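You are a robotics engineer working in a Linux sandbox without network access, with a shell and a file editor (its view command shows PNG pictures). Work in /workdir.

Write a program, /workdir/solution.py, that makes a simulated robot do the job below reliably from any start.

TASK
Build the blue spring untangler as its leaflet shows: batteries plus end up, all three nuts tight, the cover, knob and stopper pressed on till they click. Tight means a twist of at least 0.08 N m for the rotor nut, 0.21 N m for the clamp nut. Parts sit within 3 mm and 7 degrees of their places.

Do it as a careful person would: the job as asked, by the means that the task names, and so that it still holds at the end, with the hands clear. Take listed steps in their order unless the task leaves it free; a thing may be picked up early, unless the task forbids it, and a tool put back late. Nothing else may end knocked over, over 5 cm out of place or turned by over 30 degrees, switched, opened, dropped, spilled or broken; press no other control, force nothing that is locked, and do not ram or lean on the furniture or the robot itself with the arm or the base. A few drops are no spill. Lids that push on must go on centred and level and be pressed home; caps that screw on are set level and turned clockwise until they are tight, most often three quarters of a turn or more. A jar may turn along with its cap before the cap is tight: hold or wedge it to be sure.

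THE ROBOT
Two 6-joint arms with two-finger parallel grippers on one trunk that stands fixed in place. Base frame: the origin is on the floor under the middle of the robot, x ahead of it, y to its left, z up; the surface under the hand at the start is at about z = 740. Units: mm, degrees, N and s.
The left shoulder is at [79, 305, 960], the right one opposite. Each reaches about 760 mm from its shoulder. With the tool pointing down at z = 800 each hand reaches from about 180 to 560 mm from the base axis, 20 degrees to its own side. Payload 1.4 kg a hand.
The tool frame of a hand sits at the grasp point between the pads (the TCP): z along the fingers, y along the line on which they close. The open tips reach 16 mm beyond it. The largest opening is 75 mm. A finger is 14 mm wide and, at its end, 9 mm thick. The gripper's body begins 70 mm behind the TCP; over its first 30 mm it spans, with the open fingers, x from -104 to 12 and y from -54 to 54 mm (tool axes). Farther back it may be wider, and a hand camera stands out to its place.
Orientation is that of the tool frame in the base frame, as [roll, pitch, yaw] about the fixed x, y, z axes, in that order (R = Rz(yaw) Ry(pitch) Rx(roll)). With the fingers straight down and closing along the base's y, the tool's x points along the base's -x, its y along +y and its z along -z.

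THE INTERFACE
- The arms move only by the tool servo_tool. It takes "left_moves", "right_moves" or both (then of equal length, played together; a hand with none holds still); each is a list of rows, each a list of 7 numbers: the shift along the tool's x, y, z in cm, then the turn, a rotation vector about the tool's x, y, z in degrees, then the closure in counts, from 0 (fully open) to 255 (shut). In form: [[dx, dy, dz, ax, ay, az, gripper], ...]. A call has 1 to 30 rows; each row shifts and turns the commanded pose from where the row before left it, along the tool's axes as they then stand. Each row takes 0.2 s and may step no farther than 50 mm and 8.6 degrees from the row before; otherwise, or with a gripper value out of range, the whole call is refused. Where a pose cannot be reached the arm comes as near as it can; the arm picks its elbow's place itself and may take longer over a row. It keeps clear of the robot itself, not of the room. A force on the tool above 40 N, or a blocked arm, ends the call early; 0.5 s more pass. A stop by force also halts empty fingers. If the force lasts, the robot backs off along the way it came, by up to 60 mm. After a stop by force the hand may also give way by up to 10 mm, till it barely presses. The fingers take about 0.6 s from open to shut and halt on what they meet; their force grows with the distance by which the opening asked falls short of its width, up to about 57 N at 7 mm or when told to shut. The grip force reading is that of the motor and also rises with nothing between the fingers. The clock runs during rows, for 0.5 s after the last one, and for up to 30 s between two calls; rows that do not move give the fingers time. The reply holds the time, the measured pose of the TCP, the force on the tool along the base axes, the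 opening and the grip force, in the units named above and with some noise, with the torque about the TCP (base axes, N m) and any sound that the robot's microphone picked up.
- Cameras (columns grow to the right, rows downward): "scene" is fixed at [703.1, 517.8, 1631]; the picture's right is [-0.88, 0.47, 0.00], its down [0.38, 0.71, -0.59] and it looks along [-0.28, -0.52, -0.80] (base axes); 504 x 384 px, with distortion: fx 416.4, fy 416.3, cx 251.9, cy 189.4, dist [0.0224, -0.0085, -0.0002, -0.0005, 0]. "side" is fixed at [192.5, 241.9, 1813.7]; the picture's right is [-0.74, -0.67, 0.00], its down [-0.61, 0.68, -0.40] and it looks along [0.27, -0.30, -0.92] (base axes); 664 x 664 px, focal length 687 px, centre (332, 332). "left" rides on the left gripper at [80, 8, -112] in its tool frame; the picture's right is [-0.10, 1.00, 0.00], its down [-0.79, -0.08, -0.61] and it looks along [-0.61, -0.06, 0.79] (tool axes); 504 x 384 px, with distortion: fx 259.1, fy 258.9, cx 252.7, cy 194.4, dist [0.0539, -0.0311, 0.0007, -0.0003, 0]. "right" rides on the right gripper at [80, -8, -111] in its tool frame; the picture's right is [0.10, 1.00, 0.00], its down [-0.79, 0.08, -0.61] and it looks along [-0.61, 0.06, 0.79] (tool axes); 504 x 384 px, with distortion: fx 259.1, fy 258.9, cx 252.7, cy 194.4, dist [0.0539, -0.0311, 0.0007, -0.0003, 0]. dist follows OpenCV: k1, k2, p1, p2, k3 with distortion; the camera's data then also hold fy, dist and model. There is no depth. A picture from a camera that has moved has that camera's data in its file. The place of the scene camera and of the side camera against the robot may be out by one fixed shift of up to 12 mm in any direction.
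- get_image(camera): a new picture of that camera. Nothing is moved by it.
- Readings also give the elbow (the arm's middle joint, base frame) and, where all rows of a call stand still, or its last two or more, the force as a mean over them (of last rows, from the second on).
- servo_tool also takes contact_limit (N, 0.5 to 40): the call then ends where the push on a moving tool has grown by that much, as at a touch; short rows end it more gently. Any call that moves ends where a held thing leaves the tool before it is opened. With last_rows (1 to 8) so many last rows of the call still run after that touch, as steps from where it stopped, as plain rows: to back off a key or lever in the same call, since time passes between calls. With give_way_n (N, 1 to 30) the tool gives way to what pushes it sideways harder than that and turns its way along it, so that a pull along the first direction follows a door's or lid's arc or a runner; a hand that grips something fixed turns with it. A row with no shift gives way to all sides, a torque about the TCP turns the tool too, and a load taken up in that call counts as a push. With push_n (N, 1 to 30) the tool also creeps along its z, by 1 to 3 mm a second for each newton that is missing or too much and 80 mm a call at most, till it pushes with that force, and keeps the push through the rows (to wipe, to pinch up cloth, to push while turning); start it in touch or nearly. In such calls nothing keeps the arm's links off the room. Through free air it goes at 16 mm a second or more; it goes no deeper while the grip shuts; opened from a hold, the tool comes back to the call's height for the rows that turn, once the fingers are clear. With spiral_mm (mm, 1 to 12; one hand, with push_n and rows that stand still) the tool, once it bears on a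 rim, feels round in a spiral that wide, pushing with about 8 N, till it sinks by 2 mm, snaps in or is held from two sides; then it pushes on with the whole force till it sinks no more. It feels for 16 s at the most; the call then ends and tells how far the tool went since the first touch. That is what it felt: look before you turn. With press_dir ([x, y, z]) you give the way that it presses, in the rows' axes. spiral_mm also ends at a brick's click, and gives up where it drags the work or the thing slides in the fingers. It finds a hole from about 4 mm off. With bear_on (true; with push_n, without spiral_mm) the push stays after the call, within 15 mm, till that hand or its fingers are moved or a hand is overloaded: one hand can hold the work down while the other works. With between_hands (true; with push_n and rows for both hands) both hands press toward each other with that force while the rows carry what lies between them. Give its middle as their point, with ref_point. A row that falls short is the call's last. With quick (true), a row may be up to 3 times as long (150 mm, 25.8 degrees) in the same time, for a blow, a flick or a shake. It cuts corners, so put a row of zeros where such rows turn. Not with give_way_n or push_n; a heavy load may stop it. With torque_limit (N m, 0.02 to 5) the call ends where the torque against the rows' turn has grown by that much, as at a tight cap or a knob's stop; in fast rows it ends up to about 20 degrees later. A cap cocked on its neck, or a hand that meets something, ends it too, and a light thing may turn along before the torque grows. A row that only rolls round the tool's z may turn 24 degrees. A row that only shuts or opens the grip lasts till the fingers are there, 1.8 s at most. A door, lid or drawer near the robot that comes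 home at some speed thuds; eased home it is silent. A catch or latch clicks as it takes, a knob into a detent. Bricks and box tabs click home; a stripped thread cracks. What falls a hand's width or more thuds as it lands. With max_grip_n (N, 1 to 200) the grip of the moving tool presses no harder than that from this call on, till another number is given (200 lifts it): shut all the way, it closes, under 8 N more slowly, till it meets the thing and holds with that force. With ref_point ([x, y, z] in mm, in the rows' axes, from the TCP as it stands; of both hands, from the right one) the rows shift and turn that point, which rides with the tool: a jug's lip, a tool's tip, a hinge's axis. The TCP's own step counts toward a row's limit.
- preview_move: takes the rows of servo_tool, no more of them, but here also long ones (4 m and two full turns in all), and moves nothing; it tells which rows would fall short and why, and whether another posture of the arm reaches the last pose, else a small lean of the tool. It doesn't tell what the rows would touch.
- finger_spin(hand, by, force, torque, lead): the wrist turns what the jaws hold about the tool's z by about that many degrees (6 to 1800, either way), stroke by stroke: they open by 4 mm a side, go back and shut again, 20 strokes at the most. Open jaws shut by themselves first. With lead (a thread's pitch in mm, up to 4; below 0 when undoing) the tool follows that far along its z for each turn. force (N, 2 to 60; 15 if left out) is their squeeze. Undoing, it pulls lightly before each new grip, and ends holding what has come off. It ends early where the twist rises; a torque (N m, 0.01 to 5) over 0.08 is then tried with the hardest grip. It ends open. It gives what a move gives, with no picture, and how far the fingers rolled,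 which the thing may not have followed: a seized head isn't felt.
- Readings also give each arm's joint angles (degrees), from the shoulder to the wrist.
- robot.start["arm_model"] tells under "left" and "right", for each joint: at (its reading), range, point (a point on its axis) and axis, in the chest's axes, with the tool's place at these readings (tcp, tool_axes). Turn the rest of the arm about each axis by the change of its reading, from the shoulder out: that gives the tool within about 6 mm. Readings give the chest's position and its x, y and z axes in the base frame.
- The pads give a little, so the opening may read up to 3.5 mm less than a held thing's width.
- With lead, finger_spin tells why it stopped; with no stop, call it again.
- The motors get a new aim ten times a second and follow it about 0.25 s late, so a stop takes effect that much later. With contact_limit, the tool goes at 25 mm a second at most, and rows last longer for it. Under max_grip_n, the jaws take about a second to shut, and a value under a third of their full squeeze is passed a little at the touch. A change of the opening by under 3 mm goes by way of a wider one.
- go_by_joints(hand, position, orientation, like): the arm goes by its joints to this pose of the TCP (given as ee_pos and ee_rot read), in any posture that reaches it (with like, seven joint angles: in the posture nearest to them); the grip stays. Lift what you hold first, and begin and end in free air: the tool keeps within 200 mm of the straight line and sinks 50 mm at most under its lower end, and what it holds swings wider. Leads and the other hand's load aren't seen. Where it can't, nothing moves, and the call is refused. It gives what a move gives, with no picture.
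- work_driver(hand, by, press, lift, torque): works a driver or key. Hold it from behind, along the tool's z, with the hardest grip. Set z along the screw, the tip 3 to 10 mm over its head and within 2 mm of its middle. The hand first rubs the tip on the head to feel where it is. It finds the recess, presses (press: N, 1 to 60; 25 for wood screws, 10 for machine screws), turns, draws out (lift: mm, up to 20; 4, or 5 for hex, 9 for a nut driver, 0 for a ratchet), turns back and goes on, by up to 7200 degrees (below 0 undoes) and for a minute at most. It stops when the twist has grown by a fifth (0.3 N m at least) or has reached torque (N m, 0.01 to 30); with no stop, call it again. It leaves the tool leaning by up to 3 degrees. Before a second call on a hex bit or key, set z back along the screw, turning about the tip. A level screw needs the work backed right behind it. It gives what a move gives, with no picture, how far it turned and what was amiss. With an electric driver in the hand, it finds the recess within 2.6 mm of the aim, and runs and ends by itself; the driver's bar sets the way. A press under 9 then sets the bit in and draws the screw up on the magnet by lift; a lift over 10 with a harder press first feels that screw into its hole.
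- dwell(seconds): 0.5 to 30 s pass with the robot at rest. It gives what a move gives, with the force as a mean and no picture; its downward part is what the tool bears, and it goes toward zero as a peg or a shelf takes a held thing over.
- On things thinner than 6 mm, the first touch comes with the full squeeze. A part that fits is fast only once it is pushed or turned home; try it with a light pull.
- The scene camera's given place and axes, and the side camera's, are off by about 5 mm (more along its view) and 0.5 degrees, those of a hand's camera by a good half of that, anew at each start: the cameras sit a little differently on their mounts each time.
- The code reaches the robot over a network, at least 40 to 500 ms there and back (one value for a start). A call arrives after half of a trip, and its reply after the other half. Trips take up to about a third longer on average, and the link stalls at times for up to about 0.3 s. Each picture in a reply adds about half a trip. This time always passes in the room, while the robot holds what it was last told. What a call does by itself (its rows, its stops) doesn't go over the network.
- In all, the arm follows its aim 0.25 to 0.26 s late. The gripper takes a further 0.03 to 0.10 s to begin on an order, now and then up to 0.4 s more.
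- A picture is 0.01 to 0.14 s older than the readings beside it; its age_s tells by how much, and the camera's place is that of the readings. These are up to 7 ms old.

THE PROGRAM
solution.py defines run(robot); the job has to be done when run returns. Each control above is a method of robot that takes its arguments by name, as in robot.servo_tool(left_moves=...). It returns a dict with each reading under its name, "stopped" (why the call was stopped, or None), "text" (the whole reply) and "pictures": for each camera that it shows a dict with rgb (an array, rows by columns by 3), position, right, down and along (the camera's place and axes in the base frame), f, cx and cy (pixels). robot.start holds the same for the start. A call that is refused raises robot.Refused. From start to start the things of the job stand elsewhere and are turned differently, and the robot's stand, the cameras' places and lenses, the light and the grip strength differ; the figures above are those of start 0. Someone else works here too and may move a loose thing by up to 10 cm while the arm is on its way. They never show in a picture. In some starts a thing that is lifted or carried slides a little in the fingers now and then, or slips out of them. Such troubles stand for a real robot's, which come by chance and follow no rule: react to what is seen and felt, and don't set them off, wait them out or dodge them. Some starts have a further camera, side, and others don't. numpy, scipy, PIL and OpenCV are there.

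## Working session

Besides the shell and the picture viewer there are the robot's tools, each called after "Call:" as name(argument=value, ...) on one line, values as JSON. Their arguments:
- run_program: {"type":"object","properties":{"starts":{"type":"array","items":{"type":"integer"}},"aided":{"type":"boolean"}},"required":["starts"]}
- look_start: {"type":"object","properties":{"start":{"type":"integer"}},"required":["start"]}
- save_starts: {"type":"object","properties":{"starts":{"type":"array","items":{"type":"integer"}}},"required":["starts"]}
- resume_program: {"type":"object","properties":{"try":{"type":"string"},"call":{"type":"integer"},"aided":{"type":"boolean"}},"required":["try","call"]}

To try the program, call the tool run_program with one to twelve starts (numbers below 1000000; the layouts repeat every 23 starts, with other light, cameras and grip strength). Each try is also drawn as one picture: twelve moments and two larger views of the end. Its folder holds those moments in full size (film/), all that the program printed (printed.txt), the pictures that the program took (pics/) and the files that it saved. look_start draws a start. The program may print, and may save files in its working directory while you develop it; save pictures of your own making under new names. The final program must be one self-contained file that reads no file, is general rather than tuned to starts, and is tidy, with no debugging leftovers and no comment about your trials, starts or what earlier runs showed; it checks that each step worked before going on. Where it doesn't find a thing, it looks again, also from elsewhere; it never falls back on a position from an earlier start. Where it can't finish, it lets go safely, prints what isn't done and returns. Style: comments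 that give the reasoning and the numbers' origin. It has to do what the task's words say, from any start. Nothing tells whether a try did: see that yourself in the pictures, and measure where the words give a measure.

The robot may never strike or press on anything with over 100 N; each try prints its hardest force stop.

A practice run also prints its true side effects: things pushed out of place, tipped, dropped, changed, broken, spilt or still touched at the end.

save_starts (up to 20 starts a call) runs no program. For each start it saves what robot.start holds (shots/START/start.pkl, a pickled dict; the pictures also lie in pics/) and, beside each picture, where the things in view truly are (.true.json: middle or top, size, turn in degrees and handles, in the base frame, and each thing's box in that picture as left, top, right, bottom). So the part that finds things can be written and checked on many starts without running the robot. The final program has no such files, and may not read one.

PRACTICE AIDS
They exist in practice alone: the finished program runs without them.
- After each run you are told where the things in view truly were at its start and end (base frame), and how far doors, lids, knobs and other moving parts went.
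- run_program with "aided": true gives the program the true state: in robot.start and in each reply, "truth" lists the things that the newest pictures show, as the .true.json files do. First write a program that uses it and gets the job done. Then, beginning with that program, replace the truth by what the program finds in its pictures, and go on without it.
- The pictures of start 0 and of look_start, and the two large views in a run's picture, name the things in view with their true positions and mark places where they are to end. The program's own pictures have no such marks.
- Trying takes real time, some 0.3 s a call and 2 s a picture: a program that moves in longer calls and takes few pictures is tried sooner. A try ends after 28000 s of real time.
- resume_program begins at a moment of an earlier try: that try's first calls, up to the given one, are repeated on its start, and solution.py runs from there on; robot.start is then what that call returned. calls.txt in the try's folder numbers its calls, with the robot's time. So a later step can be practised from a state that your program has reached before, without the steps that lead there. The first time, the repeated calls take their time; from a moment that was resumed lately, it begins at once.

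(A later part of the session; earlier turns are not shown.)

```bash
cd /workdir && grep -n "" runs/023_start203/log.txt | sed -n '1,400p' | cut -c1-220 | grep -v "prove" | tail -n 230
```

```text
53:  21   100s   travel right  [-6.6 41.4 74.3 42.3  2.1 77.1] miss 3.1
54:  22   100s     r base ok  sh 1.00 pr 0.94 n 12 d 501 dx [ 0.1 -0.3 -0.4 -0.1 -0.  -0. ] sd [3.3 2.2 2.2 0.3 0.3 0.3]
57:  23   108s   travel left  [ -2.3  43.9  70.2  47.5  -9.8 -94.6] miss 6.0
58:  24   108s     l base ok  sh 0.73 pr 0.64 n 85 d 499 dx [-1.6 -0.7  0.8 -0.1  0.1 -0. ] sd [2.8 1.8 2.2 0.3 0.3 0.3]
63:  25   115s   travel left  [ -4.5   0.9 125.3  45.1 -10.5 -42.3] miss 2.7
64:  26   115s     l base ok  sh 0.73 pr 0.64 n 237 d 548 dx [-4.2 -2.6 -4.3  0.2  0.5 -0.3] sd [2.2 2.4 2.5 0.3 0.3 0.3]
66:  26   115s STEP 0 battery cpu 71
67:  26   115s do battery
68:  26   115s  inspect battery
69:  27   126s   travel left  [-16.8  52.   64.5  51.  -13.3 -38.5] miss 3.3
70:  28   126s     l base ok  sh 0.56 pr 0.48 n 523 d 344 dx [-2.  -0.8  1.  -0.9 -0.  -0.1] sd [1.5 1.4 1.4 0.3 0.3 0.3]
71:  29   136s    park left 
72:  30   145s   travel right  [49.3 54.9 73.7  6.4  6.  57.2] miss 4.0
73:  31   145s     r base ok  sh 1.00 pr 0.95 n 82 d 158 dx [ 2.8  1.4 -1.9  1.5 -0.1 -0.1] sd [1.8 1.9 1.5 0.3 0.3 0.3]
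75:  31   145s  plan battery battery battery left cost 4 -19/35>-51/35 open 41/35 tcp [-3.8  1.4 53. ] final True cpu 90
76:  31   145s  take battery 
77:  33   160s    park right 
78:  35   166s      settle calls 2 miss 1.8 sag [ 1. -0. -2.  2.  0.  0.]
79:  35   166s   travel left   [-16.9  32.1 101.5  12.2  -0.7  -1.5] miss 1.8
80:  36   166s     l base ok  sh 0.61 pr 0.54 n 745 d 328 dx [ 2.7 -3.3 -2.3 -0.1  0.2  0.1] sd [1.8 1.6 1.3 0.3 0.3 0.3]
81:  36   166s     l part ok  sh 0.96 pr 0.86 n 183 d 196 dx [-1.   3.9  1.7  0.2 -0.   0. ] sd [2.6 2.5 0.8 0.5 0.5 0.1] -> [-17.4 207.4   0.9] lean 0.1 yaw 1.8 | err [-1.4  3.1  0.9] true tilt 0 yaw -42
82:  37   170s     settle calls 1 miss 1.3 sag [ 1. -0. -2.  2. -1. -1.]
83:  38   170s     l base ok  sh 0.66 pr 0.56 n 673 d 315 dx [-0.8  0.6  0.3 -0.1  0.1 -0.1] sd [1.  0.9 0.8 0.2 0.2 0.2]
84:  38   170s     l part ok  sh 0.95 pr 0.86 n 187 d 176 dx [-0.2 -1.3  0.3  0.  -0.2  0. ] sd [0.7 0.6 0.6 0.3 0.4 0.1] -> [-17.3 206.5   1. ] lean 0.2 yaw 1.8 | err [-1.5  2.2  1. ] true tilt 0 yaw -42
85:  39   173s     settle calls 1 miss 0.7 sag [ 1. -0. -3.  2.  0.  0.]
86:  40   173s     l base ok  sh 0.61 pr 0.52 n 633 d 309 dx [-0.9  0.1  0.5 -0.1  0.1 -0.1] sd [0.9 0.9 0.7 0.2 0.2 0.2]
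87:  40   173s     l part ok  sh 0.97 pr 0.90 n 191 d 166 dx [ 0.1 -0.9  0.1  0.1 -0.1  0. ] sd [0.5 0.5 0.5 0.3 0.3 0.1] -> [-17.2 206.1   0.9] lean 0.3 yaw 1.8 | err [-1.3  1.7  0.9] true tilt 0 yaw -42
88:  41   175s   grip 0 w 24.9 force 29.4
89:  42   178s     settle calls 1 miss 3.9 sag [-0. -2. -3. -2.  0.  0.]
90:  43   178s     l base ok  sh 0.63 pr 0.54 n 742 d 328 dx [ 0.5  0.2 -0.6  0.   0.1  0.1] sd [1.4 1.5 0.9 0.2 0.2 0.3]
91:  43   178s     l part ok  sh 0.96 pr 0.87 n 178 d 167 dx [ 0.6 -0.1 -0.2  0.1  0.2  0. ] sd [2.3 1.3 1.5 1.2 1.9 1. ] -> [-20.3 207.7  42. ] lean 1.1 yaw 1.8 | err [-0.8  1.1  1. ] true tilt 1 yaw -43
92:  43   178s  insert battery 
93:  44   183s      text: stopped in row 15 (left hand): the held thing left the tool; the commanded pose is now the measured one []
94:  44   183s      key: stopped in row 15 (left hand) the held thing left the tool; the commanded pose is now the measured one
95:  44   183s    SETBACK the left arm was stopped: stopped in row 15 (left hand): the held thing left the tool; the commanded pose is now the measured one
96:  44   183s  recover
97:  45   184s   park right 
98:  46   185s   SETBACK the battery has slipped from the fingers
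99:  47   190s   park left 
100:  48   190s   search  
101:  49   196s    travel left  [-15.4  40.9  70.9  54.9   0.1   4.9] miss 4.8
102:  50   196s      l base ok  sh 0.68 pr 0.62 n 761 d 376 dx [-1.2 -0.6 -1.6  0.2  0.1  0.1] sd [1.8 1.8 1.4 0.3 0.3 0.3]
104:  50   196s  inspect battery
105:  51   202s   travel left  [ 3.1 64.2 48.3 42.6 -1.2 70.1] miss 2.0
106:  53   210s   travel left  [  1.3  63.7  47.8  44.7 -32.8 -69.8] miss 4.7
107:  54   210s     l base ok  sh 0.68 pr 0.63 n 346 d 458 dx [-1.6  0.   0.5  0.1  0.3 -0.2] sd [2.1 1.9 2.5 0.3 0.3 0.3]
109:  54   210s  plan battery battery battery left cost 5 -8/35>-51/35 open 41/35 tcp [-3.9  0.7 53. ] final True cpu 107
110:  54   210s  take battery 
111:  56   218s      settle calls 2 miss 1.6 sag [-0. -1. -2.  1.  0. -0.]
112:  56   218s   travel left   [-3.6 62.8 46.3 37.2 -2.3 -3.6] miss 1.6
113:  57   218s     l part ok  sh 0.93 pr 0.83 n 184 d 192 dx [ 0.2  2.   2.8  0.2 -0.4  0. ] sd [3.1 3.  1.1 0.6 0.6 0.3] -> [128.  305.9   0.8] lean 0.3 yaw 2.5 | err [-0.8  0.9  0.8] true tilt 0 yaw -153
114:  58   222s     settle calls 1 miss 0.5 sag [-0. -2. -1.  1.  1. -1.]
115:  59   222s     l part ok  sh 0.92 pr 0.81 n 189 d 176 dx [-0.3 -0.   0.4 -0.  -0.2 -0. ] sd [0.8 0.9 0.7 0.3 0.4 0.3] -> [127.7 305.9   0.9] lean 0.4 yaw 2.5 | err [-1.1  0.9  0.9] true tilt 0 yaw -153
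116:  60   225s     settle calls 1 miss 0.5 sag [-0. -2. -1.  1.  0. -0.]
117:  61   225s     l part ok  sh 0.92 pr 0.82 n 191 d 165 dx [ 0.3 -0.3  0.6 -0.   0.1 -0. ] sd [0.7 1.  0.5 0.3 0.3 0.3] -> [127.9 305.8   0.9] lean 0.4 yaw 2.5 | err [-0.8  0.8  0.9] true tilt 0 yaw -153
118:  62   227s   grip 0 w 24.7 force 29.0
119:  63   230s     settle calls 1 miss 4.2 sag [-0. -2. -3. -2.  0.  0.]
120:  64   230s     l part ok  sh 0.82 pr 0.74 n 186 d 166 dx [-0.5 -0.6 -0.  -0.6  0.2  0.1] sd [2.4 1.1 1.5 1.  2.  1. ] -> [123.1 306.1  42.5] lean 0.8 yaw 2.4 | err [-1.2  0.4  1.5] true tilt 1 yaw -153
121:  64   230s  insert battery 
122:  65   236s      settle calls 1 miss 1.2 sag [-0. -2. -4. -2. -1. -0.]
123:  65   236s   travel left   [-23.3  46.1  64.9  37.7 -14.5 -23.1] miss 1.2
124:  65   236s   watch  
125:  66   241s    travel right  [ 27.8  13.7 134.4 -28.6  11.3 -20.6] miss 3.8
126:  66   241s   align  3.0
127:  67   241s      r base ok  sh 0.82 pr 0.73 n 618 d 277 dx [-0.1  3.1 -2.1  0.2  0.3 -0. ] sd [1.8 1.7 1.3 0.3 0.3 0.3]
128:  67   241s      r part ok  sh 0.97 pr 0.93 n 77 d 310 dx [ 1.3  0.  -2.1  0.1  0.1  0. ] sd [2.1 2.  1.5 0.6 1.6 1.1] -> [ 20.1 102.2  92.5] lean 0.4 yaw -39.8 | err [-0.7  0.1  0.5] true tilt 1 yaw 164
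129:  68   241s      l base ok  sh 0.65 pr 0.61 n 790 d 291 dx [ 0.  -0.3  0.5  0.   0.1 -0.2] sd [1.8 1.6 0.9 0.3 0.3 0.3]
130:  68   241s      l part ok  sh 0.96 pr 0.90 n 179 d 167 dx [-0.3  0.4  0.5  0.1  0.   0. ] sd [0.7 0.4 0.5 0.4 0.8 1. ] -> [ 20.7 102.9  92.6] lean 0.3 yaw -39.7 | err [0.1 0.6 0.6] true tilt 1 yaw 164
131:  69   246s     settle calls 1 miss 0.7 sag [ 0. -3. -5. -1. -2. -0.]
132:  69   246s   align  1.5
133:  70   246s      r base ok  sh 0.81 pr 0.73 n 601 d 277 dx [-0.   0.1 -0.1 -0.   0.  -0. ] sd [0.4 0.3 0.3 0.1 0.2 0.2]
134:  70   246s      r part ok  sh 0.91 pr 0.87 n 79 d 321 dx [ 0.3 -0.2 -0.5 -0.   0.   0. ] sd [0.8 0.8 0.7 0.4 0.5 1. ] -> [ 20.6 102.2  47. ] lean 0.1 yaw -40.0 | err [-1. -0.  0.] true tilt 0 yaw 164
135:  71   246s      l base ok  sh 0.64 pr 0.59 n 945 d 263 dx [ 0.1 -0.2  0.3  0.2  0.1 -0.2] sd [0.9 1.  0.6 0.2 0.2 0.2]
136:  71   246s      l part ok  sh 0.90 pr 0.84 n 180 d 166 dx [-0.8  0.   0.1 -0.1  0.3  0.1] sd [0.4 0.2 0.3 0.3 0.4 1. ] -> [ 21.2 103.   46.8] lean 0.2 yaw -39.7 | err [-0.3  0.6 -0.2] true tilt 0 yaw 164
137:  72   250s   bear    [ 19.  104.5  34.6] lean 0.7 yaw -39.9 w 24.6 F [-1.0, 0.3, -1.0]
138:  73   254s   bear   [ 19.7 103.2  10.1] lean 0.2 yaw -40.0 w 24.6 F [2.5, -0.6, 1.5]
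139:  73   254s  let_go 35.2
140:  75   256s   grip 35 w 35.5 force 0.1
141:  76   261s     settle calls 1 miss 1.2 sag [ 0.  0. -2.  2. -0.  0.]
142:  76   261s  confirm battery left
143:  77   261s     r base ok  sh 0.81 pr 0.73 n 598 d 277 dx [-0.1  0.  -0.2 -0.  -0.  -0. ] sd [0.6 0.6 0.3 0.1 0.1 0.2]
144:  77   261s     r part ok  sh 0.87 pr 0.75 n 62 d 333 dx [ 1.2 -0.3 -0.3  0.3  0.5 -0. ] sd [1.5 1.5 2.  2.  2.  0.2] -> [ 20.2 101.9  10. ] lean 0.7 yaw -40.1 | err [-1.2 -0.7 -0. ] true tilt 0 yaw 162
145:  78   261s     l base ok  sh 0.79 pr 0.72 n 665 d 298 dx [ 0.1  0.4  0.8 -0.3 -0.2  0.2] sd [1.6 1.8 0.9 0.2 0.3 0.3]
146:  78   261s     l part ok  sh 0.74 pr 0.68 n 126 d 234 dx [ 0.7  1.3  0.3  0.2 -0.9 -0. ] sd [1.2 1.4 0.7 1.4 1.5 0.1] -> [ 21.5 102.2  10. ] lean 0.4 yaw -40.1 | err [-0.5  0.1  0. ] true tilt 0 yaw 162
147:  78   261s STEP 1 battery cpu 113
148:  78   261s do battery
149:  78   261s  inspect battery
150:  79   274s   travel right  [ 10.6  57.8  60.3  31.   26.1 -24.9] miss 3.0
151:  80   274s     r base ok  sh 0.62 pr 0.55 n 502 d 208 dx [ 0.5  0.6 -1.3  0.1 -0.4  0.1] sd [1.2 1.7 1.2 0.3 0.3 0.3]
152:  81   283s   travel left  [-19.2  51.5  65.   36.7 -36.5 -98.2] miss 2.9
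153:  82   283s     l base ok  sh 0.62 pr 0.53 n 986 d 296 dx [ 1.9  0.1  1.1  0.1 -0.  -0.3] sd [1.9 1.2 1.3 0.3 0.3 0.3]
155:  82   283s  plan battery battery battery NONE final False cpu 150
156:  82   283s    aside NONE None
157:  82   283s  shift_aside battery 
158:  82   283s   SETBACK no grip on the battery
159:  82   283s  recover
160:  84   314s   park left 
161:  86   320s   park right 
162:  87   320s  inspect battery
163:  88   330s   travel right  [ 10.4  57.4  60.9  30.9  26.1 -24.5] miss 3.3
164:  89   330s     r base ok  sh 0.63 pr 0.57 n 403 d 213 dx [-0.5  2.4 -0.9  0.2 -0.4  0.2] sd [1.1 1.3 1.1 0.3 0.3 0.3]
165:  90   338s   travel right  [ 9.4 50.6 60.5 49.9 35.2 80.7] miss 3.2
166:  91   338s     r base ok  sh 0.69 pr 0.60 n 614 d 311 dx [-0.3  0.8 -1.5  0.   0.2 -0.5] sd [1.7 1.6 1.7 0.3 0.3 0.3]
168:  91   338s  plan battery battery battery NONE final False cpu 183
169:  91   338s    aside NONE None
170:  91   338s  shift_aside battery 
171:  91   338s   SETBACK no grip on the battery
172:  91   338s  recover
173:  92   362s   park left 
174:  94   368s   park right 
175:  95   368s  inspect battery
176:  96   378s   travel right  [ 10.4  57.7  60.4  31.   26.1 -24.5] miss 3.5
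177:  97   378s     r base ok  sh 0.60 pr 0.54 n 432 d 212 dx [ 0.   1.5 -0.7  0.1 -0.4  0.3] sd [1.1 1.3 1.1 0.3 0.3 0.3]
178:  98   389s   travel right  [ 9.4 50.9 59.9 50.  35.2 80.6] miss 2.3
179:  99   389s     r base ok  sh 0.68 pr 0.59 n 631 d 313 dx [-0.6  0.7 -1.8  0.   0.2 -0.4] sd [1.7 1.6 1.7 0.3 0.3 0.3]
181:  99   389s  plan battery battery battery NONE final False cpu 220
182:  99   389s    aside NONE None
183:  99   389s  shift_aside battery 
184:  99   389s   SETBACK no grip on the battery
185:  99   389s  recover
186: 100   415s   park left 
187: 102   420s   park right 
188: 103   420s  inspect battery
189: 104   432s   travel right  [ 10.3  57.5  60.8  30.8  26.1 -24.5] miss 4.2
190: 105   432s     r base ok  sh 0.63 pr 0.56 n 479 d 213 dx [ 0.2  1.5 -0.5  0.1 -0.4  0.3] sd [1.1 1.3 1.1 0.3 0.3 0.3]
191: 106   442s   travel right  [ 9.4 50.6 60.5 49.8 35.2 80.6] miss 3.6
192: 107   442s     r base ok  sh 0.67 pr 0.58 n 621 d 311 dx [-0.3 -0.  -1.3  0.1  0.2 -0.5] sd [1.7 1.8 1.7 0.3 0.3 0.3]
195: 107   442s  plan battery battery battery NONE final False cpu 259
196: 107   442s    aside NONE None
197: 107   442s  shift_aside battery 
198: 107   442s   SETBACK no grip on the battery
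199: 107   442s  recover
200: 108   469s   park left 
201: 110   475s   park right 
202: 111   475s  inspect battery
203: 112   486s   travel right  [ 10.4  57.5  60.7  30.8  26.1 -24.6] miss 4.2
204: 113   486s     r base ok  sh 0.62 pr 0.55 n 459 d 212 dx [ 0.4  0.9 -0.3  0.1 -0.4  0.3] sd [1.  1.2 1.  0.3 0.3 0.3]
205: 114   497s   travel right  [ 9.5 50.7 60.2 49.9 35.1 80.6] miss 2.6
206: 115   497s     r base ok  sh 0.70 pr 0.61 n 629 d 314 dx [-0.3  0.2 -1.5 -0.   0.2 -0.4] sd [1.7 1.8 1.7 0.3 0.3 0.3]
208: 115   497s  plan battery battery battery NONE final False cpu 298
209: 115   497s    aside NONE None
210: 115   497s  shift_aside battery 
211: 115   497s   SETBACK no grip on the battery
212: 115   497s  recover
213: 116   524s   park left 
214: 118   530s   park right 
215: 119   530s  inspect battery
216: 120   540s   travel right  [ 10.4  57.4  60.9  30.7  26.1 -24.6] miss 2.2
217: 121   540s     r base ok  sh 0.63 pr 0.56 n 472 d 211 dx [-0.   0.8 -0.4  0.1 -0.3  0.3] sd [1.  1.2 1.  0.3 0.3 0.3]
218: 122   551s   travel right  [ 9.4 50.6 60.4 49.8 35.1 80.5] miss 4.5
219: 123   551s     r base ok  sh 0.70 pr 0.60 n 614 d 312 dx [-0.3  0.2 -1.   0.1  0.2 -0.4] sd [1.7 1.6 1.7 0.3 0.3 0.3]
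221: 123   551s  plan battery battery battery NONE final False cpu 331
222: 123   551s    aside NONE None
223: 123   551s  shift_aside battery 
224: 123   551s   SETBACK no grip on the battery
225: 123   551s  recover
226: 124   573s   park left 
227: 126   579s   park right 
228: 127   579s  inspect battery
229: 128   589s   travel right  [ 10.4  57.5  60.9  30.7  26.1 -24.6] miss 3.1
230: 129   589s     r base ok  sh 0.60 pr 0.54 n 460 d 211 dx [ 0.2  0.4 -0.1  0.1 -0.3  0.3] sd [1.1 1.3 1.  0.3 0.3 0.3]
231: 130   600s   travel right  [ 9.4 50.6 60.3 49.9 35.1 80.5] miss 4.5
232: 131   600s     r base ok  sh 0.69 pr 0.60 n 627 d 312 dx [-0.2  0.1 -0.9  0.   0.2 -0.4] sd [1.7 1.7 1.7 0.3 0.3 0.3]
235: 131   600s  plan battery battery battery NONE final False cpu 368
236: 131   600s    aside NONE None
237: 131   600s  shift_aside battery 
238: 131   600s   SETBACK no grip on the battery
239: 131   600s  recover
240: 132   626s   park left 
241: 134   631s   park right 
242: 135   631s  inspect battery
243: 136   642s   travel right  [ 10.4  57.6  60.7  30.8  26.1 -24.6] miss 3.1
244: 137   642s     r base ok  sh 0.61 pr 0.55 n 471 d 211 dx [ 0.2  0.3 -0.1  0.  -0.3  0.3] sd [1.  1.2 1.  0.3 0.3 0.3]
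245: 138   653s   travel right  [ 9.5 50.7 60.1 49.9 35.1 80.5] miss 2.8
246: 139   653s     r base ok  sh 0.68 pr 0.59 n 623 d 313 dx [-0.4 -0.  -1.2 -0.   0.2 -0.3] sd [1.7 1.7 1.7 0.3 0.3 0.3]
249: 139   653s  plan battery battery battery NONE final False cpu 407
250: 139   653s    aside NONE None
251: 139   653s  shift_aside battery 
252: 139   653s   SETBACK no grip on the battery
253: 139   653s  recover
254: 140   680s   park left 
255: 142   686s   park right 
256: 143   686s  inspect battery
257: 144   697s   travel right  [ 10.4  57.7  60.5  30.9  26.1 -24.6] miss 2.6
258: 145   697s     r base ok  sh 0.64 pr 0.56 n 455 d 210 dx [-0.2  0.9 -0.3  0.1 -0.3  0.4] sd [1.  1.2 1.  0.3 0.3 0.3]
259: 146   707s   travel right  [ 9.5 50.8 60.1 49.9 35.1 80.6] miss 3.6
260: 147   707s     r base ok  sh 0.68 pr 0.60 n 624 d 311 dx [-0.1 -0.3 -0.9  0.   0.2 -0.4] sd [1.7 1.7 1.7 0.3 0.3 0.3]
263: 147   707s  plan battery battery battery NONE final False cpu 444
264: 147   707s    aside NONE None
265: 147   707s  shift_aside battery 
266: 147   707s   SETBACK no grip on the battery
267: 147   707s  recover
268: 148   732s   park left 
269: 150   738s   park right 
270: 151   738s  inspect battery
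271: 152   749s   travel right  [ 10.4  57.5  60.9  30.7  26.1 -24.6] miss 3.1
272: 153   749s     r base ok  sh 0.62 pr 0.56 n 467 d 211 dx [ 0.2  0.8  0.2  0.1 -0.4  0.4] sd [1.  1.2 1.  0.3 0.3 0.3]
273: 154   760s   travel right  [ 9.4 50.5 60.5 49.8 35.1 80.6] miss 2.8
274: 155   760s     r base ok  sh 0.67 pr 0.59 n 631 d 311 dx [-0.3 -0.1 -0.9  0.   0.2 -0.3] sd [1.7 1.7 1.7 0.3 0.3 0.3]
277: 155   760s  plan battery battery battery NONE final False cpu 483
278: 155   760s    aside NONE None
279: 155   760s  shift_aside battery 
280: 155   760s   SETBACK no grip on the battery
281: 155   760s  recover
282: 156   787s   park left 
283: 158   793s   park right 
284: 159   793s  inspect battery
285: 160   804s   travel right  [ 10.4  57.5  60.8  30.7  26.1 -24.6] miss 3.1
286: 161   804s     r base ok  sh 0.62 pr 0.54 n 482 d 211 dx [ 0.5 -0.2  0.   0.1 -0.3  0.3] sd [1.  1.2 1.  0.3 0.3 0.3]
287: 162   815s   travel right  [ 9.4 50.7 60.1 49.9 35.1 80.5] miss 3.6
288: 163   815s     r base ok  sh 0.68 pr 0.59 n 639 d 312 dx [-0.3 -0.  -0.9 -0.   0.2 -0.3] sd [1.6 1.6 1.7 0.3 0.3 0.3]
291: 163   815s  plan battery battery battery NONE final False cpu 522
292: 163   815s    aside NONE None
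293: 163   815s  shift_aside battery 
294: 163   815s   SETBACK no grip on the battery
295: 163   815s  recover
296: 164   842s   park left 
297: 166   847s   park right 
298: 167   847s  inspect battery
299: 168   858s   travel right  [ 10.4  57.5  60.9  30.7  26.1 -24.6] miss 3.9
300: 169   858s     r base ok  sh 0.60 pr 0.53 n 479 d 211 dx [ 0.1  0.5  0.2  0.1 -0.3  0.3] sd [1.  1.2 1.  0.3 0.3 0.3]
301: 170   869s   travel right  [ 9.4 50.6 60.3 49.8 35.1 80.5] miss 3.3
302: 171   869s     r base ok  sh 0.68 pr 0.59 n 638 d 313 dx [-0.1  0.  -1.2 -0.   0.2 -0.3] sd [1.7 1.7 1.7 0.3 0.3 0.3]
304: 171   869s  plan battery battery battery NONE final False cpu 560
305: 171   869s    aside NONE None
306: 171   869s  shift_aside battery 
307: 171   869s   SETBACK no grip on the battery
308: 171   869s finish
309: 172   895s  park left 
310: 174   901s  park right 
```

```bash
cd /workdir && cat src/8_job.py
```

```text
# ---------------------------------------------------------------- nuts

class Wrench:
    """A hand at work on a nut: it grips, swings round the nut's axis, opens and swings back.

    So far out, the arm can't hold the hand upright, so the wrist alone can't do it. height is the nut's over its seat.
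    """

    def __init__(self, shop, step):
        self.shop, self.step, self.height, self.unseen = shop, step, step.part.T[2, 3] - step.seat[2, 3], 0
        self.arm, self.G, self.opening, self.turns = shop.swing(step)
        self.sinks = step.pitch * np.ptp(self.turns) / 360
        shop.park(shop.other(self.arm))
        self.arm.begin(self.opening)
        shop.come_over(self.arm, self.tool(self.turns[0]))
        self.measure()
        self.measure()

    def tool(self, turns):
        return self.shop.world(up(self.height) @ self.step.seat) @ Rz(turns) @ self.G

    def postures(self, turns, push=0.0):
        arm, axis = self.arm, self.shop.world(self.step.seat)[:3, 3]
        way = arm.joints(self.tool(turns))
        return way + arm.sag + np.reshape(push, (-1, 1)) * [arm.straining(q, axis) for q in way]

    def sweep(self, turns, push=0.0):
        """Aims for a swing through these headings; each leads by what the joints' friction holds back.

        A push is gone by the end, or the hand would drop when it opens.
        """
        way = self.postures(turns, push * np.minimum(np.arange(len(turns))[::-1] / 2, 1))
        return list(way[1:] + 0.8 * np.abs(Arm.STICK) * np.tanh(10 * np.diff(way, axis=0)))

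    def measure(self):
        """See how high the nut is on its thread and whether the base has moved, and make ready for a stroke.

        Low on its thread, a nut's edges are hard to make out; but there it can hardly be anywhere else.
        A picture puts it up to 1.2 mm too low or 0.8 too high; within that, the count of strokes is the better guide.
        """
        shop, part = self.shop, self.step.part
        part.T = up(self.height) @ self.step.seat
        shop.attend(part, (0.4, 0.4, 1.5), 0.5)
        shop.belief.blur('base', spread((0.7, 0.7, 0), (0, 0, 0.7)))
        self.unseen = 0 if shop.look(self.arm, 0.33) or not shop.in_sight else self.unseen + 1
        if self.unseen > 2:
            raise Setback(f'the {part.kind.name} is not to be made out on its thread')
        self.height, self.arm.aim = part.T[2, 3] - self.step.seat[2, 3], None
        self.step.thread = np.clip(self.step.thread, self.height - 0.8, self.height + 1.2)
        self.make_ready(1.8)

    def make_ready(self, within):
        """Have the open fingers round the nut at the first heading; if they have caught, lift them first."""
        arm, T = self.arm, self.tool(self.turns[0])
        miss = arm.miss(arm.joints(T), 0.6)
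        if miss > 4 and arm.tool().T[2, 3] < T[2, 3] + 4:
            arm.begin(self.opening)
            arm.glide(up(8) @ arm.tool().T, 4)
            arm.glide(up(8) @ T, 3)
        if miss > within:
            arm.aim = None
            arm.glide(T, 1.8, upright=0.6)

    def grip(self, squeeze, then=()):
        self.arm.grip(0, squeeze, then)
        if abs(self.arm.width + 1 - self.step.kind.widths[0]) > 3.5:
            raise Slip(f'the fingers are not on the {self.step.kind.name}')

    def swing_back(self):
        """Open, and swing to the first heading from the one that the hand has reached."""
        arm, postures = self.arm, self.postures(self.turns)
        reached = np.argmin(norm(postures - arm.q))
        arm.grip(self.opening, then=self.sweep(self.turns[reached::-1]) + arm.shaken([postures[0]] * 3, (1.3, 1.1, 0)))

    def strokes(self, count):
        """So many strokes with a grip of 10 N, which slips short of tight; False once the nut stays behind."""
        try:
            for _ in range(count):
                self.make_ready(2.6)
                self.grip(10, self.sweep(self.turns, 1.5))
                self.height, self.step.thread = max(self.height - self.sinks, 0), self.step.thread - self.sinks
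                self.swing_back()
        except Slip:
            self.swing_back()
            return False
        return True

    def run_down(self, goal):
        """Down to this height, or till it stops; while it is still high, one stop may be a mere slip of the fingers."""
        step, start, stops = self.step, self.height, 0
        while step.thread > goal and stops < (3 if step.thread > 1.2 else 1):
            before, count = self.height, math.ceil(min(step.thread - goal, max(step.thread / 2, 0.7), 1.6) / self.sinks)
            free = self.strokes(count)
            self.measure()
            stops += not free or before - self.height < 0.35 * count * self.sinks
        if self.height > 3:
            if start - self.height < 0.5 and self.height > 5:
                step.undo()
            raise Setback(f'the {step.kind.name} does not run down')
        step.home = True

    def tighten(self):
        """Turn in small steps with the hardest grip, reading the twist at each, with the friction shaken out.

        A push of 8 N keeps the base from turning along, and the strokes are short in case it does. The push is
        less where it would wind a joint up by over 8 degrees.
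        """
        arm, step = self.arm, self.step
        push = min(8, 8 / np.abs(arm.straining(arm.q, arm.tool().T[:3, 3])).max())
        for _ in range(10):
            twists = [0.0]
            with contextlib.suppress(Slip):
                self.grip(200)
                for q in self.postures(self.turns[0] - np.arange(0, 30.1, 2), push):
                    arm.send(arm.shaken([q] * 5, (1.5, 1.4, 1.2, 1.05, 0)))
                    twists.append(arm.reply[arm.hand + '_ft_torque'][2])
                    if self.proven(twists) > 1.15 * step.torque:
                        print(f'The {step.kind.name} is tight: {self.proven(twists):.2f} N m or more.')
                        step.tight = True
                        break
                arm.send([arm.q])
            self.swing_back()
            if not step.tight and np.mean(twists[-6:]) < 0.07:
                self.strokes(math.ceil(0.25 / self.sinks))
            self.measure()
            if step.tight:
                return
        raise Setback(f'the {step.kind.name} does not get tight')

    @staticmethod
    def proven(twists):
        """The least twist that the last few readings prove: a free nut reads 0.03 N m, and each scatters by 0.04."""
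        return max(np.mean(twists[-n:]) - 0.03 - 0.14 / math.sqrt(n) for n in range(2, len(twists) + 1))


# ---------------------------------------------------------------- the job

class Job(Finder):
    """The handling of the parts. missed is where a part was last known before it went missing."""

    def __init__(self, robot):
        super().__init__(robot)
        self.held_width, self.missed, self.upset = 0, None, False

    def lose(self, why):
        self.parts.remove(self.focus)
        self.fallen += [self.focus.kind] * bool(self.holder)
        for step in self.steps:
            if step.part is self.focus:
                step.undo()
        self.missed, self.focus, self.holder = self.focus.middle(), None, None
        return Setback(why)

    def take(self, part, carry):
        arm = carry.arm
        part.T = inv(self.belief.base()) @ carry.start
        self.attend(part, (2.5, 2.5, 0.6), np.array([0.5, 0.5, 2]))

        def goal():
            return self.anchor().T @ carry.reach

        arm.begin(carry.opening)
        self.come_over(arm, goal())
        for height in (18, 0, 0):
            if not self.look(arm, 0.45) and self.in_sight:
                raise self.lose(f'the {part.kind.name} is not where it was')
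            if arm.miss(arm.joints(up(height) @ goal()), 0.9) > 1.9:
                arm.glide(up(height) @ goal(), 2.5 if height else 1.4, upright=0.4 if height else 0.9)
        arm.grip(0, 30)
        if not -4.2 < arm.width - carry.width < 2:  # the pads give by up to 3.5 mm
            arm.grip(carry.opening)
            raise Setback(f'the fingers did not close right on the {part.kind.name}')
        # the pads centre and square the part; along them it stays as it was, and a round one may roll between them
        off = untwist(inv(arm.tool().T) @ goal()) * [1, 0, 1, 0, 1, 0]
        self.holder, self.offset, self.held_width, part.score = arm, inv(carry.G), arm.width, 1.0
        self.belief.reset('part', twist(off), spread((1.5, 0.4, 1.5), (1, 2, 1)))
        if part.kind.fold and len(part.kind.widths) > 6:
            self.belief.blur('part', adjoint(self.offset) @ spread(0, (0, 0, 4)) @ adjoint(self.offset).T)
        arm.glide(up(RISE) @ arm.tool().T, 5)
        self.look(arm)

    def bringing(self, T):
        """The tool pose that puts the held part at T in the base's frame."""
        return self.world(T) @ inv(self.anchor().T) @ self.holder.tool().T

    def carry_over(self, T, height):
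        height = self.come_over(self.holder, self.bringing(T), height)
        self.belief.blur('part', spread((1, 0.1, 1), (0.2, 1.5, 0.2)))
        return height

    def watch(self, T, heights):
        """Send the other arm to where it sees the held part at the first of these heights over T, clear at all."""
        arm, watcher = self.holder, self.other(self.holder)
        low = self.focus.kind.points[self.focus.kind.points[:, 2] < 20][::5]
        points = move(self.world(up(heights[0]) @ T), low)
        postures = [arm.joints(up(z) @ self.bringing(T)) for z in heights] + [arm.q]
        postures = [q for q in postures if np.isfinite(q).all()]
        ray = points.mean(0) - arm.camera(postures[0]).T[:3, 3]
        for _ in range(3):
            q = self.vantage(watcher, points, (25, 15, 38), (260, 310, 360, 420), [ray * [1, 1, 0]], postures)[1]
            with contextlib.suppress(Setback):
                if q is not None:
                    watcher.opening = 75
                    self.travel(watcher, q)
                return

    def look_twice(self, last):
        """Pictures from both hands; whether either shows the part in focus."""
        seen, base_seen = self.look(self.other(last)), self.base_seen
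        seen = self.look(last) or seen
        if not (base_seen or self.base_seen):
            raise Setback('the base is not where it was')
        return seen

    def align(self, T, within):
        """Bring the held part to T by what both cameras show."""
        arm, kind = self.holder, self.focus.kind
        for attempt in range(4):
            if not self.look_twice(arm) and self.in_sight and not self.look(arm, 0.45):
                raise Setback(f'the {kind.name} is not to be made out in the hand')
            error = untwist(inv(T) @ self.placed())
            tilt, rim = math.degrees(norm(error[3:5])), abs(error[5]) * kind.radius * (kind.fold in (1, 2))
            if max(norm(error[:2]), abs(error[2]) / 3, tilt, rim * 2) < within * (1 + attempt / 4):
                return
            arm.glide(self.bringing(T), within)

    def height(self, seat):
        return self.placed()[2, 3] - seat[2, 3]

    def bear(self, T, forces, radii=0.0):
        """Push the held part down at T. One that must be turned right is wiggled, at its rim by a third as far."""
        kind = self.focus.kind
        self.holder.bear(self.bringing(T), self.world(T)[:3, 3], forces, radii, 18 / kind.radius * (kind.fold > 0))

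    def insert(self, step, seat):
        """Down into the seat, feeling round for it where the part lands on a rim; a nut goes as far as its thread."""
        arm = self.holder
        under = self.obstacles(self.focus)
        under = under[norm(under[:, :2] - self.world(seat)[:2, 3]) < step.kind.radius - 2]
        clear = under[:, 2].max() - self.world(seat)[2, 3] + 8
        hover, catch = step.depth + 6, up(step.depth - 1) @ seat
        beside = shift(step.beside, 0, 0) @ seat
        top = self.carry_over(beside, max(RISE, clear))
        self.watch(seat, (hover, 0))
        self.align(up(top) @ beside, 3)
        if clear > hover + 5:
            arm.glide(self.bringing(up(clear) @ beside), 1.5)
            self.align(up(clear) @ beside, 1.8)
        if step.beside:
            arm.glide(self.bringing(up(hover) @ beside), 1.5, 6)
        caught = step.depth - min(3, 0.55 * step.depth)
        for attempt in range(4):
            arm.glide(self.bringing(up(hover) @ seat), 1.5, 6)
            self.align(up(hover) @ seat, 1.5)
            self.bear(catch, np.r_[np.linspace(0, 2.2, 10), [2.2] * 4], 1.5 * np.sin(np.linspace(0, math.pi, 14)))
            if self.height(seat) > caught:
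                self.bear(catch, (1 + attempt % 2) * np.interp(range(54), [0, 30, 48], [0.8, 1.2, 2.5]),
                          np.interp(range(54), [0, 30, 50], [1, 5, 0]))
            self.belief.blur('base', spread((0.5, 0.5, 0), (0, 0, 0.2)))
            if self.height(seat) < caught or step.clicked() or step.torque and attempt:
                if step.torque:
                    return self.bear(up(self.height(seat)) @ seat, [2, 3, 4, 4, 4, 4])
                self.bear(seat, [0.5, 1, 1.5, 2, 2, 2])
                if step.click:
                    return self.press(step, seat)
                if self.height(seat) > 1.5:
                    self.bear(seat, [4] * 18, 3 * np.sin(np.linspace(0, math.pi, 18)))
                if self.height(seat) < 1.5:
                    return None
        raise Setback(f'the {step.kind.name} does not go in')

    def press(self, step, seat):
        """Harder and harder, circling a little in between in case the part sits on a rim, until the click."""
        for force, radius in zip((4, 7, 7, 10, 10, 13, 13, 16, 16, 20, 25), (0, 0, 2, 0, 3, 0, 2, 0, 3, 0, 0)):
            if not step.clicked():
                rows = np.arange(14 if radius else 5)
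                self.bear(shift(*(self.placed() - seat)[:2, 3] / 2, 0) @ seat, np.minimum(force, force - 2 + rows),
                          radius * np.sin(rows / rows[-1] * math.pi))
        if not step.clicked():
            raise Setback(f'the {step.kind.name} does not click')

    def let_go(self, opening):
        arm = self.holder
        arm.sag = np.zeros(6)
        arm.send([arm.q])
        self.placed()
        self.attend(self.focus, (1.2, 1.2, 2), np.array([2, 2, 3]))
        arm.grip(opening)
        self.withdraw(arm)

    def set_down(self, T, opening):
        arm = self.holder
        self.carry_over(T, RISE)
        self.look(arm)
        arm.glide(up(6) @ self.bringing(T), 2)
        self.bear(T, [0.5, 1, 1, 1])
        self.let_go(opening)
        self.focus = None

    def put_away(self):
        """Set the held part down on a free spot, with the grip as it is."""
        arm, part = self.holder, self.focus
        try:
            self.withdraw(arm)
        except Setback:
            for step in self.steps:
                if step.has(part):  # it is stuck fast, and would drag the base along
                    step.part = part
                    return self.let_go(self.held_width + 8)
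            raise
        self.look(arm)
        G, obstacles = inv(self.anchor().T) @ arm.tool().T, self.obstacles(part)
        rest = max(part.kind.rests, key=lambda rest: rest[2, :3] @ self.placed()[2, :3])
        poses = [self.world(spot) @ Rz(yaw) @ rest
                 for spot in self.spots(part, obstacles) + self.pedestal(part) for yaw in range(0, 360, 15)]
        site, = self.wary([Site(arm, part.kind, poses, G[None], np.array([self.held_width + 1]), obstacles)])
        site.cost += norm((site.tools - arm.tool().T)[:, :3, 3]) / 150
        while np.isnan(site.opening[np.argmin(site.cost)]):
            site.check(np.argmin(site.cost))
        k = np.argmin(site.cost)
        if np.isinf(site.cost[k]):
            return self.lower()
        return self.set_down(inv(self.belief.base()) @ poses[k], site.opening[k])

    def lower(self):
        """The last resort: straight down with the held part, onto whatever is under it."""
        arm, own, things = self.holder, move(self.anchor().T, self.focus.kind.points), self.obstacles(self.focus)
        under = things[cKDTree(own[:, :2]).query(things[:, :2])[0] < 4]
        with contextlib.suppress(Setback):
            arm.glide(up(min(under[:, 2].max(initial=TABLE) + 1 - own[:, 2].min(), 0)) @ arm.tool().T, 3)
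        self.let_go(min(self.held_width + 12, 75))

    def find_in_seat(self, part):
        """Make out a part that was let go in its seat, from two sides."""
        self.attend(part, (1.5, 1.5, 3), np.array([3, 3, 4]))
        views, seen = [], False
        for elevations in ((50, 35), (30, 45)):
            views.append(self.visit(part.points()[::12], elevations, (170, 220, 280, 340), views))
            seen = self.see_focus(views[-1]).good or seen
        if not seen:
            raise self.lose(f'the {part.kind.name} is not to be seen in its place')

    def sits(self, step):
        """The seats leave about a millimetre of play, so a part farther off than a picture's error is not in."""
        T, seat, fold = step.part.T, self.seat(step), step.kind.fold
        x, y, z = (T - seat)[:3, 3]
        turned = abs(wrap(bearing(T[:, 0]) - bearing(seat[:, 0]), 360 / fold)) if fold else 0
        return math.hypot(x, y) < 4 and abs(z) < (step.depth if step.pitch else 2.5) and lean(T) < 5.5 and turned < 6

    def confirm(self, step, arm=None):
        """See that a part sits right in its seat: by its click, from where the hands are, or from two other sides."""
        part, seat = step.part, self.seat(step)
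        if step.clicked():
            part.T = seat
        elif not (arm and self.look_twice(arm) and self.sits(step)):
            self.find_in_seat(part)
            if not self.sits(step):
                step.undo()
                raise Setback(f'the {part.kind.name} does not sit right')
        part.T = shift(*part.T[:2, 3], (part.T if step.pitch else seat)[2, 3]) @ Rz(bearing(part.T[:, 0]))
        part.fitted, self.focus = True, None

    def screw(self, step):
        """Run a nut down, and tighten it once all of its kind are on: a clamp nut alone would tip the plate."""
        wrench = Wrench(self, step)
        alone = any(other.kind is step.kind and not other.part for other in self.steps)
        wrench.run_down(0.35 if alone else -0.25)
        if not alone:
            wrench.tighten()
        self.withdraw(wrench.arm)
        self.focus = None

    def shift_aside(self, part, carry):
        if carry is None:
            raise Setback(f'no grip on the {part.kind.name}')
        end = inv(self.belief.base()) @ carry.end
        self.take(part, carry)
        self.set_down(end, carry.release)

    def clear_away(self, part, *keep_free):
        part = self.inspect(part)
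        self.shift_aside(part, self.aside(part, self.obstacles(part), *keep_free))

    def advance(self, step):
        """The next thing to do for this step: a carry, a look at the seat, or the turning of a nut."""
        if step.part and step.click and not step.home:
            step.undo()  # it has popped off again
        if step.part:
            return self.screw(step) if step.part.fitted else self.confirm(step)
        part = min((part for part in self.unfitted() if part.kind is step.kind),
                   key=lambda part: lean(part.T) // 30 - 9 * step.has(part))
        part = part if step.has(part) else self.inspect(part)
        other, carry, final = self.plan(part, step)
        if not final:
            return self.shift_aside(part, carry) if other is part else self.clear_away(other)
        seat = inv(self.belief.base()) @ carry.end
        self.take(part, carry)
        try:
            self.insert(step, seat)
        except Setback:
            if not step.clicked():  # the jolt of the click may itself stop the arm
                raise
        step.part = part
        self.let_go(carry.release)
        self.confirm(step, carry.arm)

    def clear_hands(self):
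        for arm in sorted(self.arms, key=lambda arm: arm is self.holder):
            arm.take_aim()
            if arm is self.holder and arm.width < self.held_width - 3:
                print(self.lose(f'the {self.focus.kind.name} has slipped from the fingers'))
            if arm is self.holder:
                self.put_away()
            if arm.opening < arm.width - 2:
                arm.grip(min(arm.width + 8, 75))
            self.park(arm)
        self.focus = None

    def recover(self):
        """With the hands empty and clear, see where the base and any missing part have got to."""
        self.clear_hands()
        before, T = self.belief.base(), self.spot_base(self.robot.get_image(camera='scene')['pictures']['scene'])
        if T is not None and norm(untwist(inv(before) @ T) * [1, 1, 1, 0, 0, 300]) > 25:
            self.belief.reset('base', T, spread((15, 15, 0), (0, 0, 2)))
            self.rebase(before)
            self.visit(BASE.points(40), (55,), (400,), [])
        if self.surveyed and self.missing():
            self.search([], self.missed)

    def persist(self, task, done, tries):
        """Repeat a task until it is done. After any setback, clear up, and be wary of the pose at which it came."""
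        for _ in range(tries):
            self.aimed = None
            try:
                if self.upset:
                    self.recover()
                    self.upset = False
                if done():
                    return True
                task()
            except Hopeless:
                raise
            except Exception as setback:  # a refused call, or a search left with nothing to choose from, is one too
                print('Setback:', setback)
                self.failed += [self.aimed] * (self.aimed is not None and not isinstance(setback, Slip))
                self.upset = True
        return done()

    def pull_base(self):
        """Pull the base clear of a part that is shut in behind it; parts that stand in its way go first."""
        way, swept, hit = self.slide(self.shut_in())
        if hit:
            return self.clear_away(hit[0], move(self.belief.base(), swept))
        carry = self.hauling(way)
        if carry is None:
            raise Setback('no way to make room behind the base')
        arm = carry.arm
        arm.begin(carry.opening)
        self.come_over(arm, self.world(HANDLE_PLACE) @ carry.G)
        for height in (18, 0):
            self.see_base(arm.view())
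            arm.glide(self.world(up(height) @ HANDLE_PLACE) @ carry.G, 2)
        arm.grip(0)
        before, start = self.belief.base(), arm.tool().T
        try:
            arm.pull(before[:3, :3] @ way)
        finally:
            T = arm.tool().T @ inv(start) @ self.world(HANDLE_PLACE)
            self.belief.value['base'] = shift(*T[:2, 3], TABLE + DECK) @ Rz(bearing(T[:, 0])) @ inv(HANDLE_PLACE)
            self.belief.blur('base', spread((4, 4, 0), (0, 0, 4)))
            self.rebase(before)
        arm.grip(carry.opening)
        self.withdraw(arm)
        self.visit(BASE.points(40), (55,), (330, 400), [])

    def do(self, step):
        if not self.persist(lambda: self.advance(step), step.done, 12):
            raise Hopeless(f'the {step.kind.name} would not go in')
        print(f'The {step.kind.name} ' + ('has clicked home.' if step.click else 'is in its place.'))
        like = [other for other in self.steps if other.kind is step.kind]
        for nut in like if step is like[-1] else ():
            if not self.persist(lambda: self.screw(nut), lambda: nut.tight, 4):
                raise Hopeless(f'the {step.kind.name} would not get tight')

    def build(self):
        if not self.persist(self.survey, lambda: self.surveyed, 3):
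            raise Hopeless('the parts were not found')
        self.persist(self.pull_base, lambda: norm(self.room[:3, 3]) > 28 or not self.shut_in(), 5)
        self.persist(lambda: self.clear_away(self.hemmed_in()), lambda: not self.hemmed_in(), 4)
        for _ in range(len(self.steps) + 4):  # a part that pops off is put on again
            for step in [step for step in self.steps if not step.done()][:1]:
                self.do(step)

    def finish(self):
        """Set down whatever is held, draw both hands back, and tell what is left to do."""
        for attempt in range(4):
                if attempt > 1 and self.holder:
                    self.lower()
                self.clear_hands()
                break
        left = [step.kind.name + ' (not tight)' * step.done() for step in self.steps
                if not (step.done() and step.tight)]
        print('Not done: ' + ', '.join(left) if left else 'The untangler is built.')


def run(robot):
    job = Job(robot)
    try:
        job.build()
    except Hopeless as reason:
        print('Giving up:', reason)
    job.finish()
```

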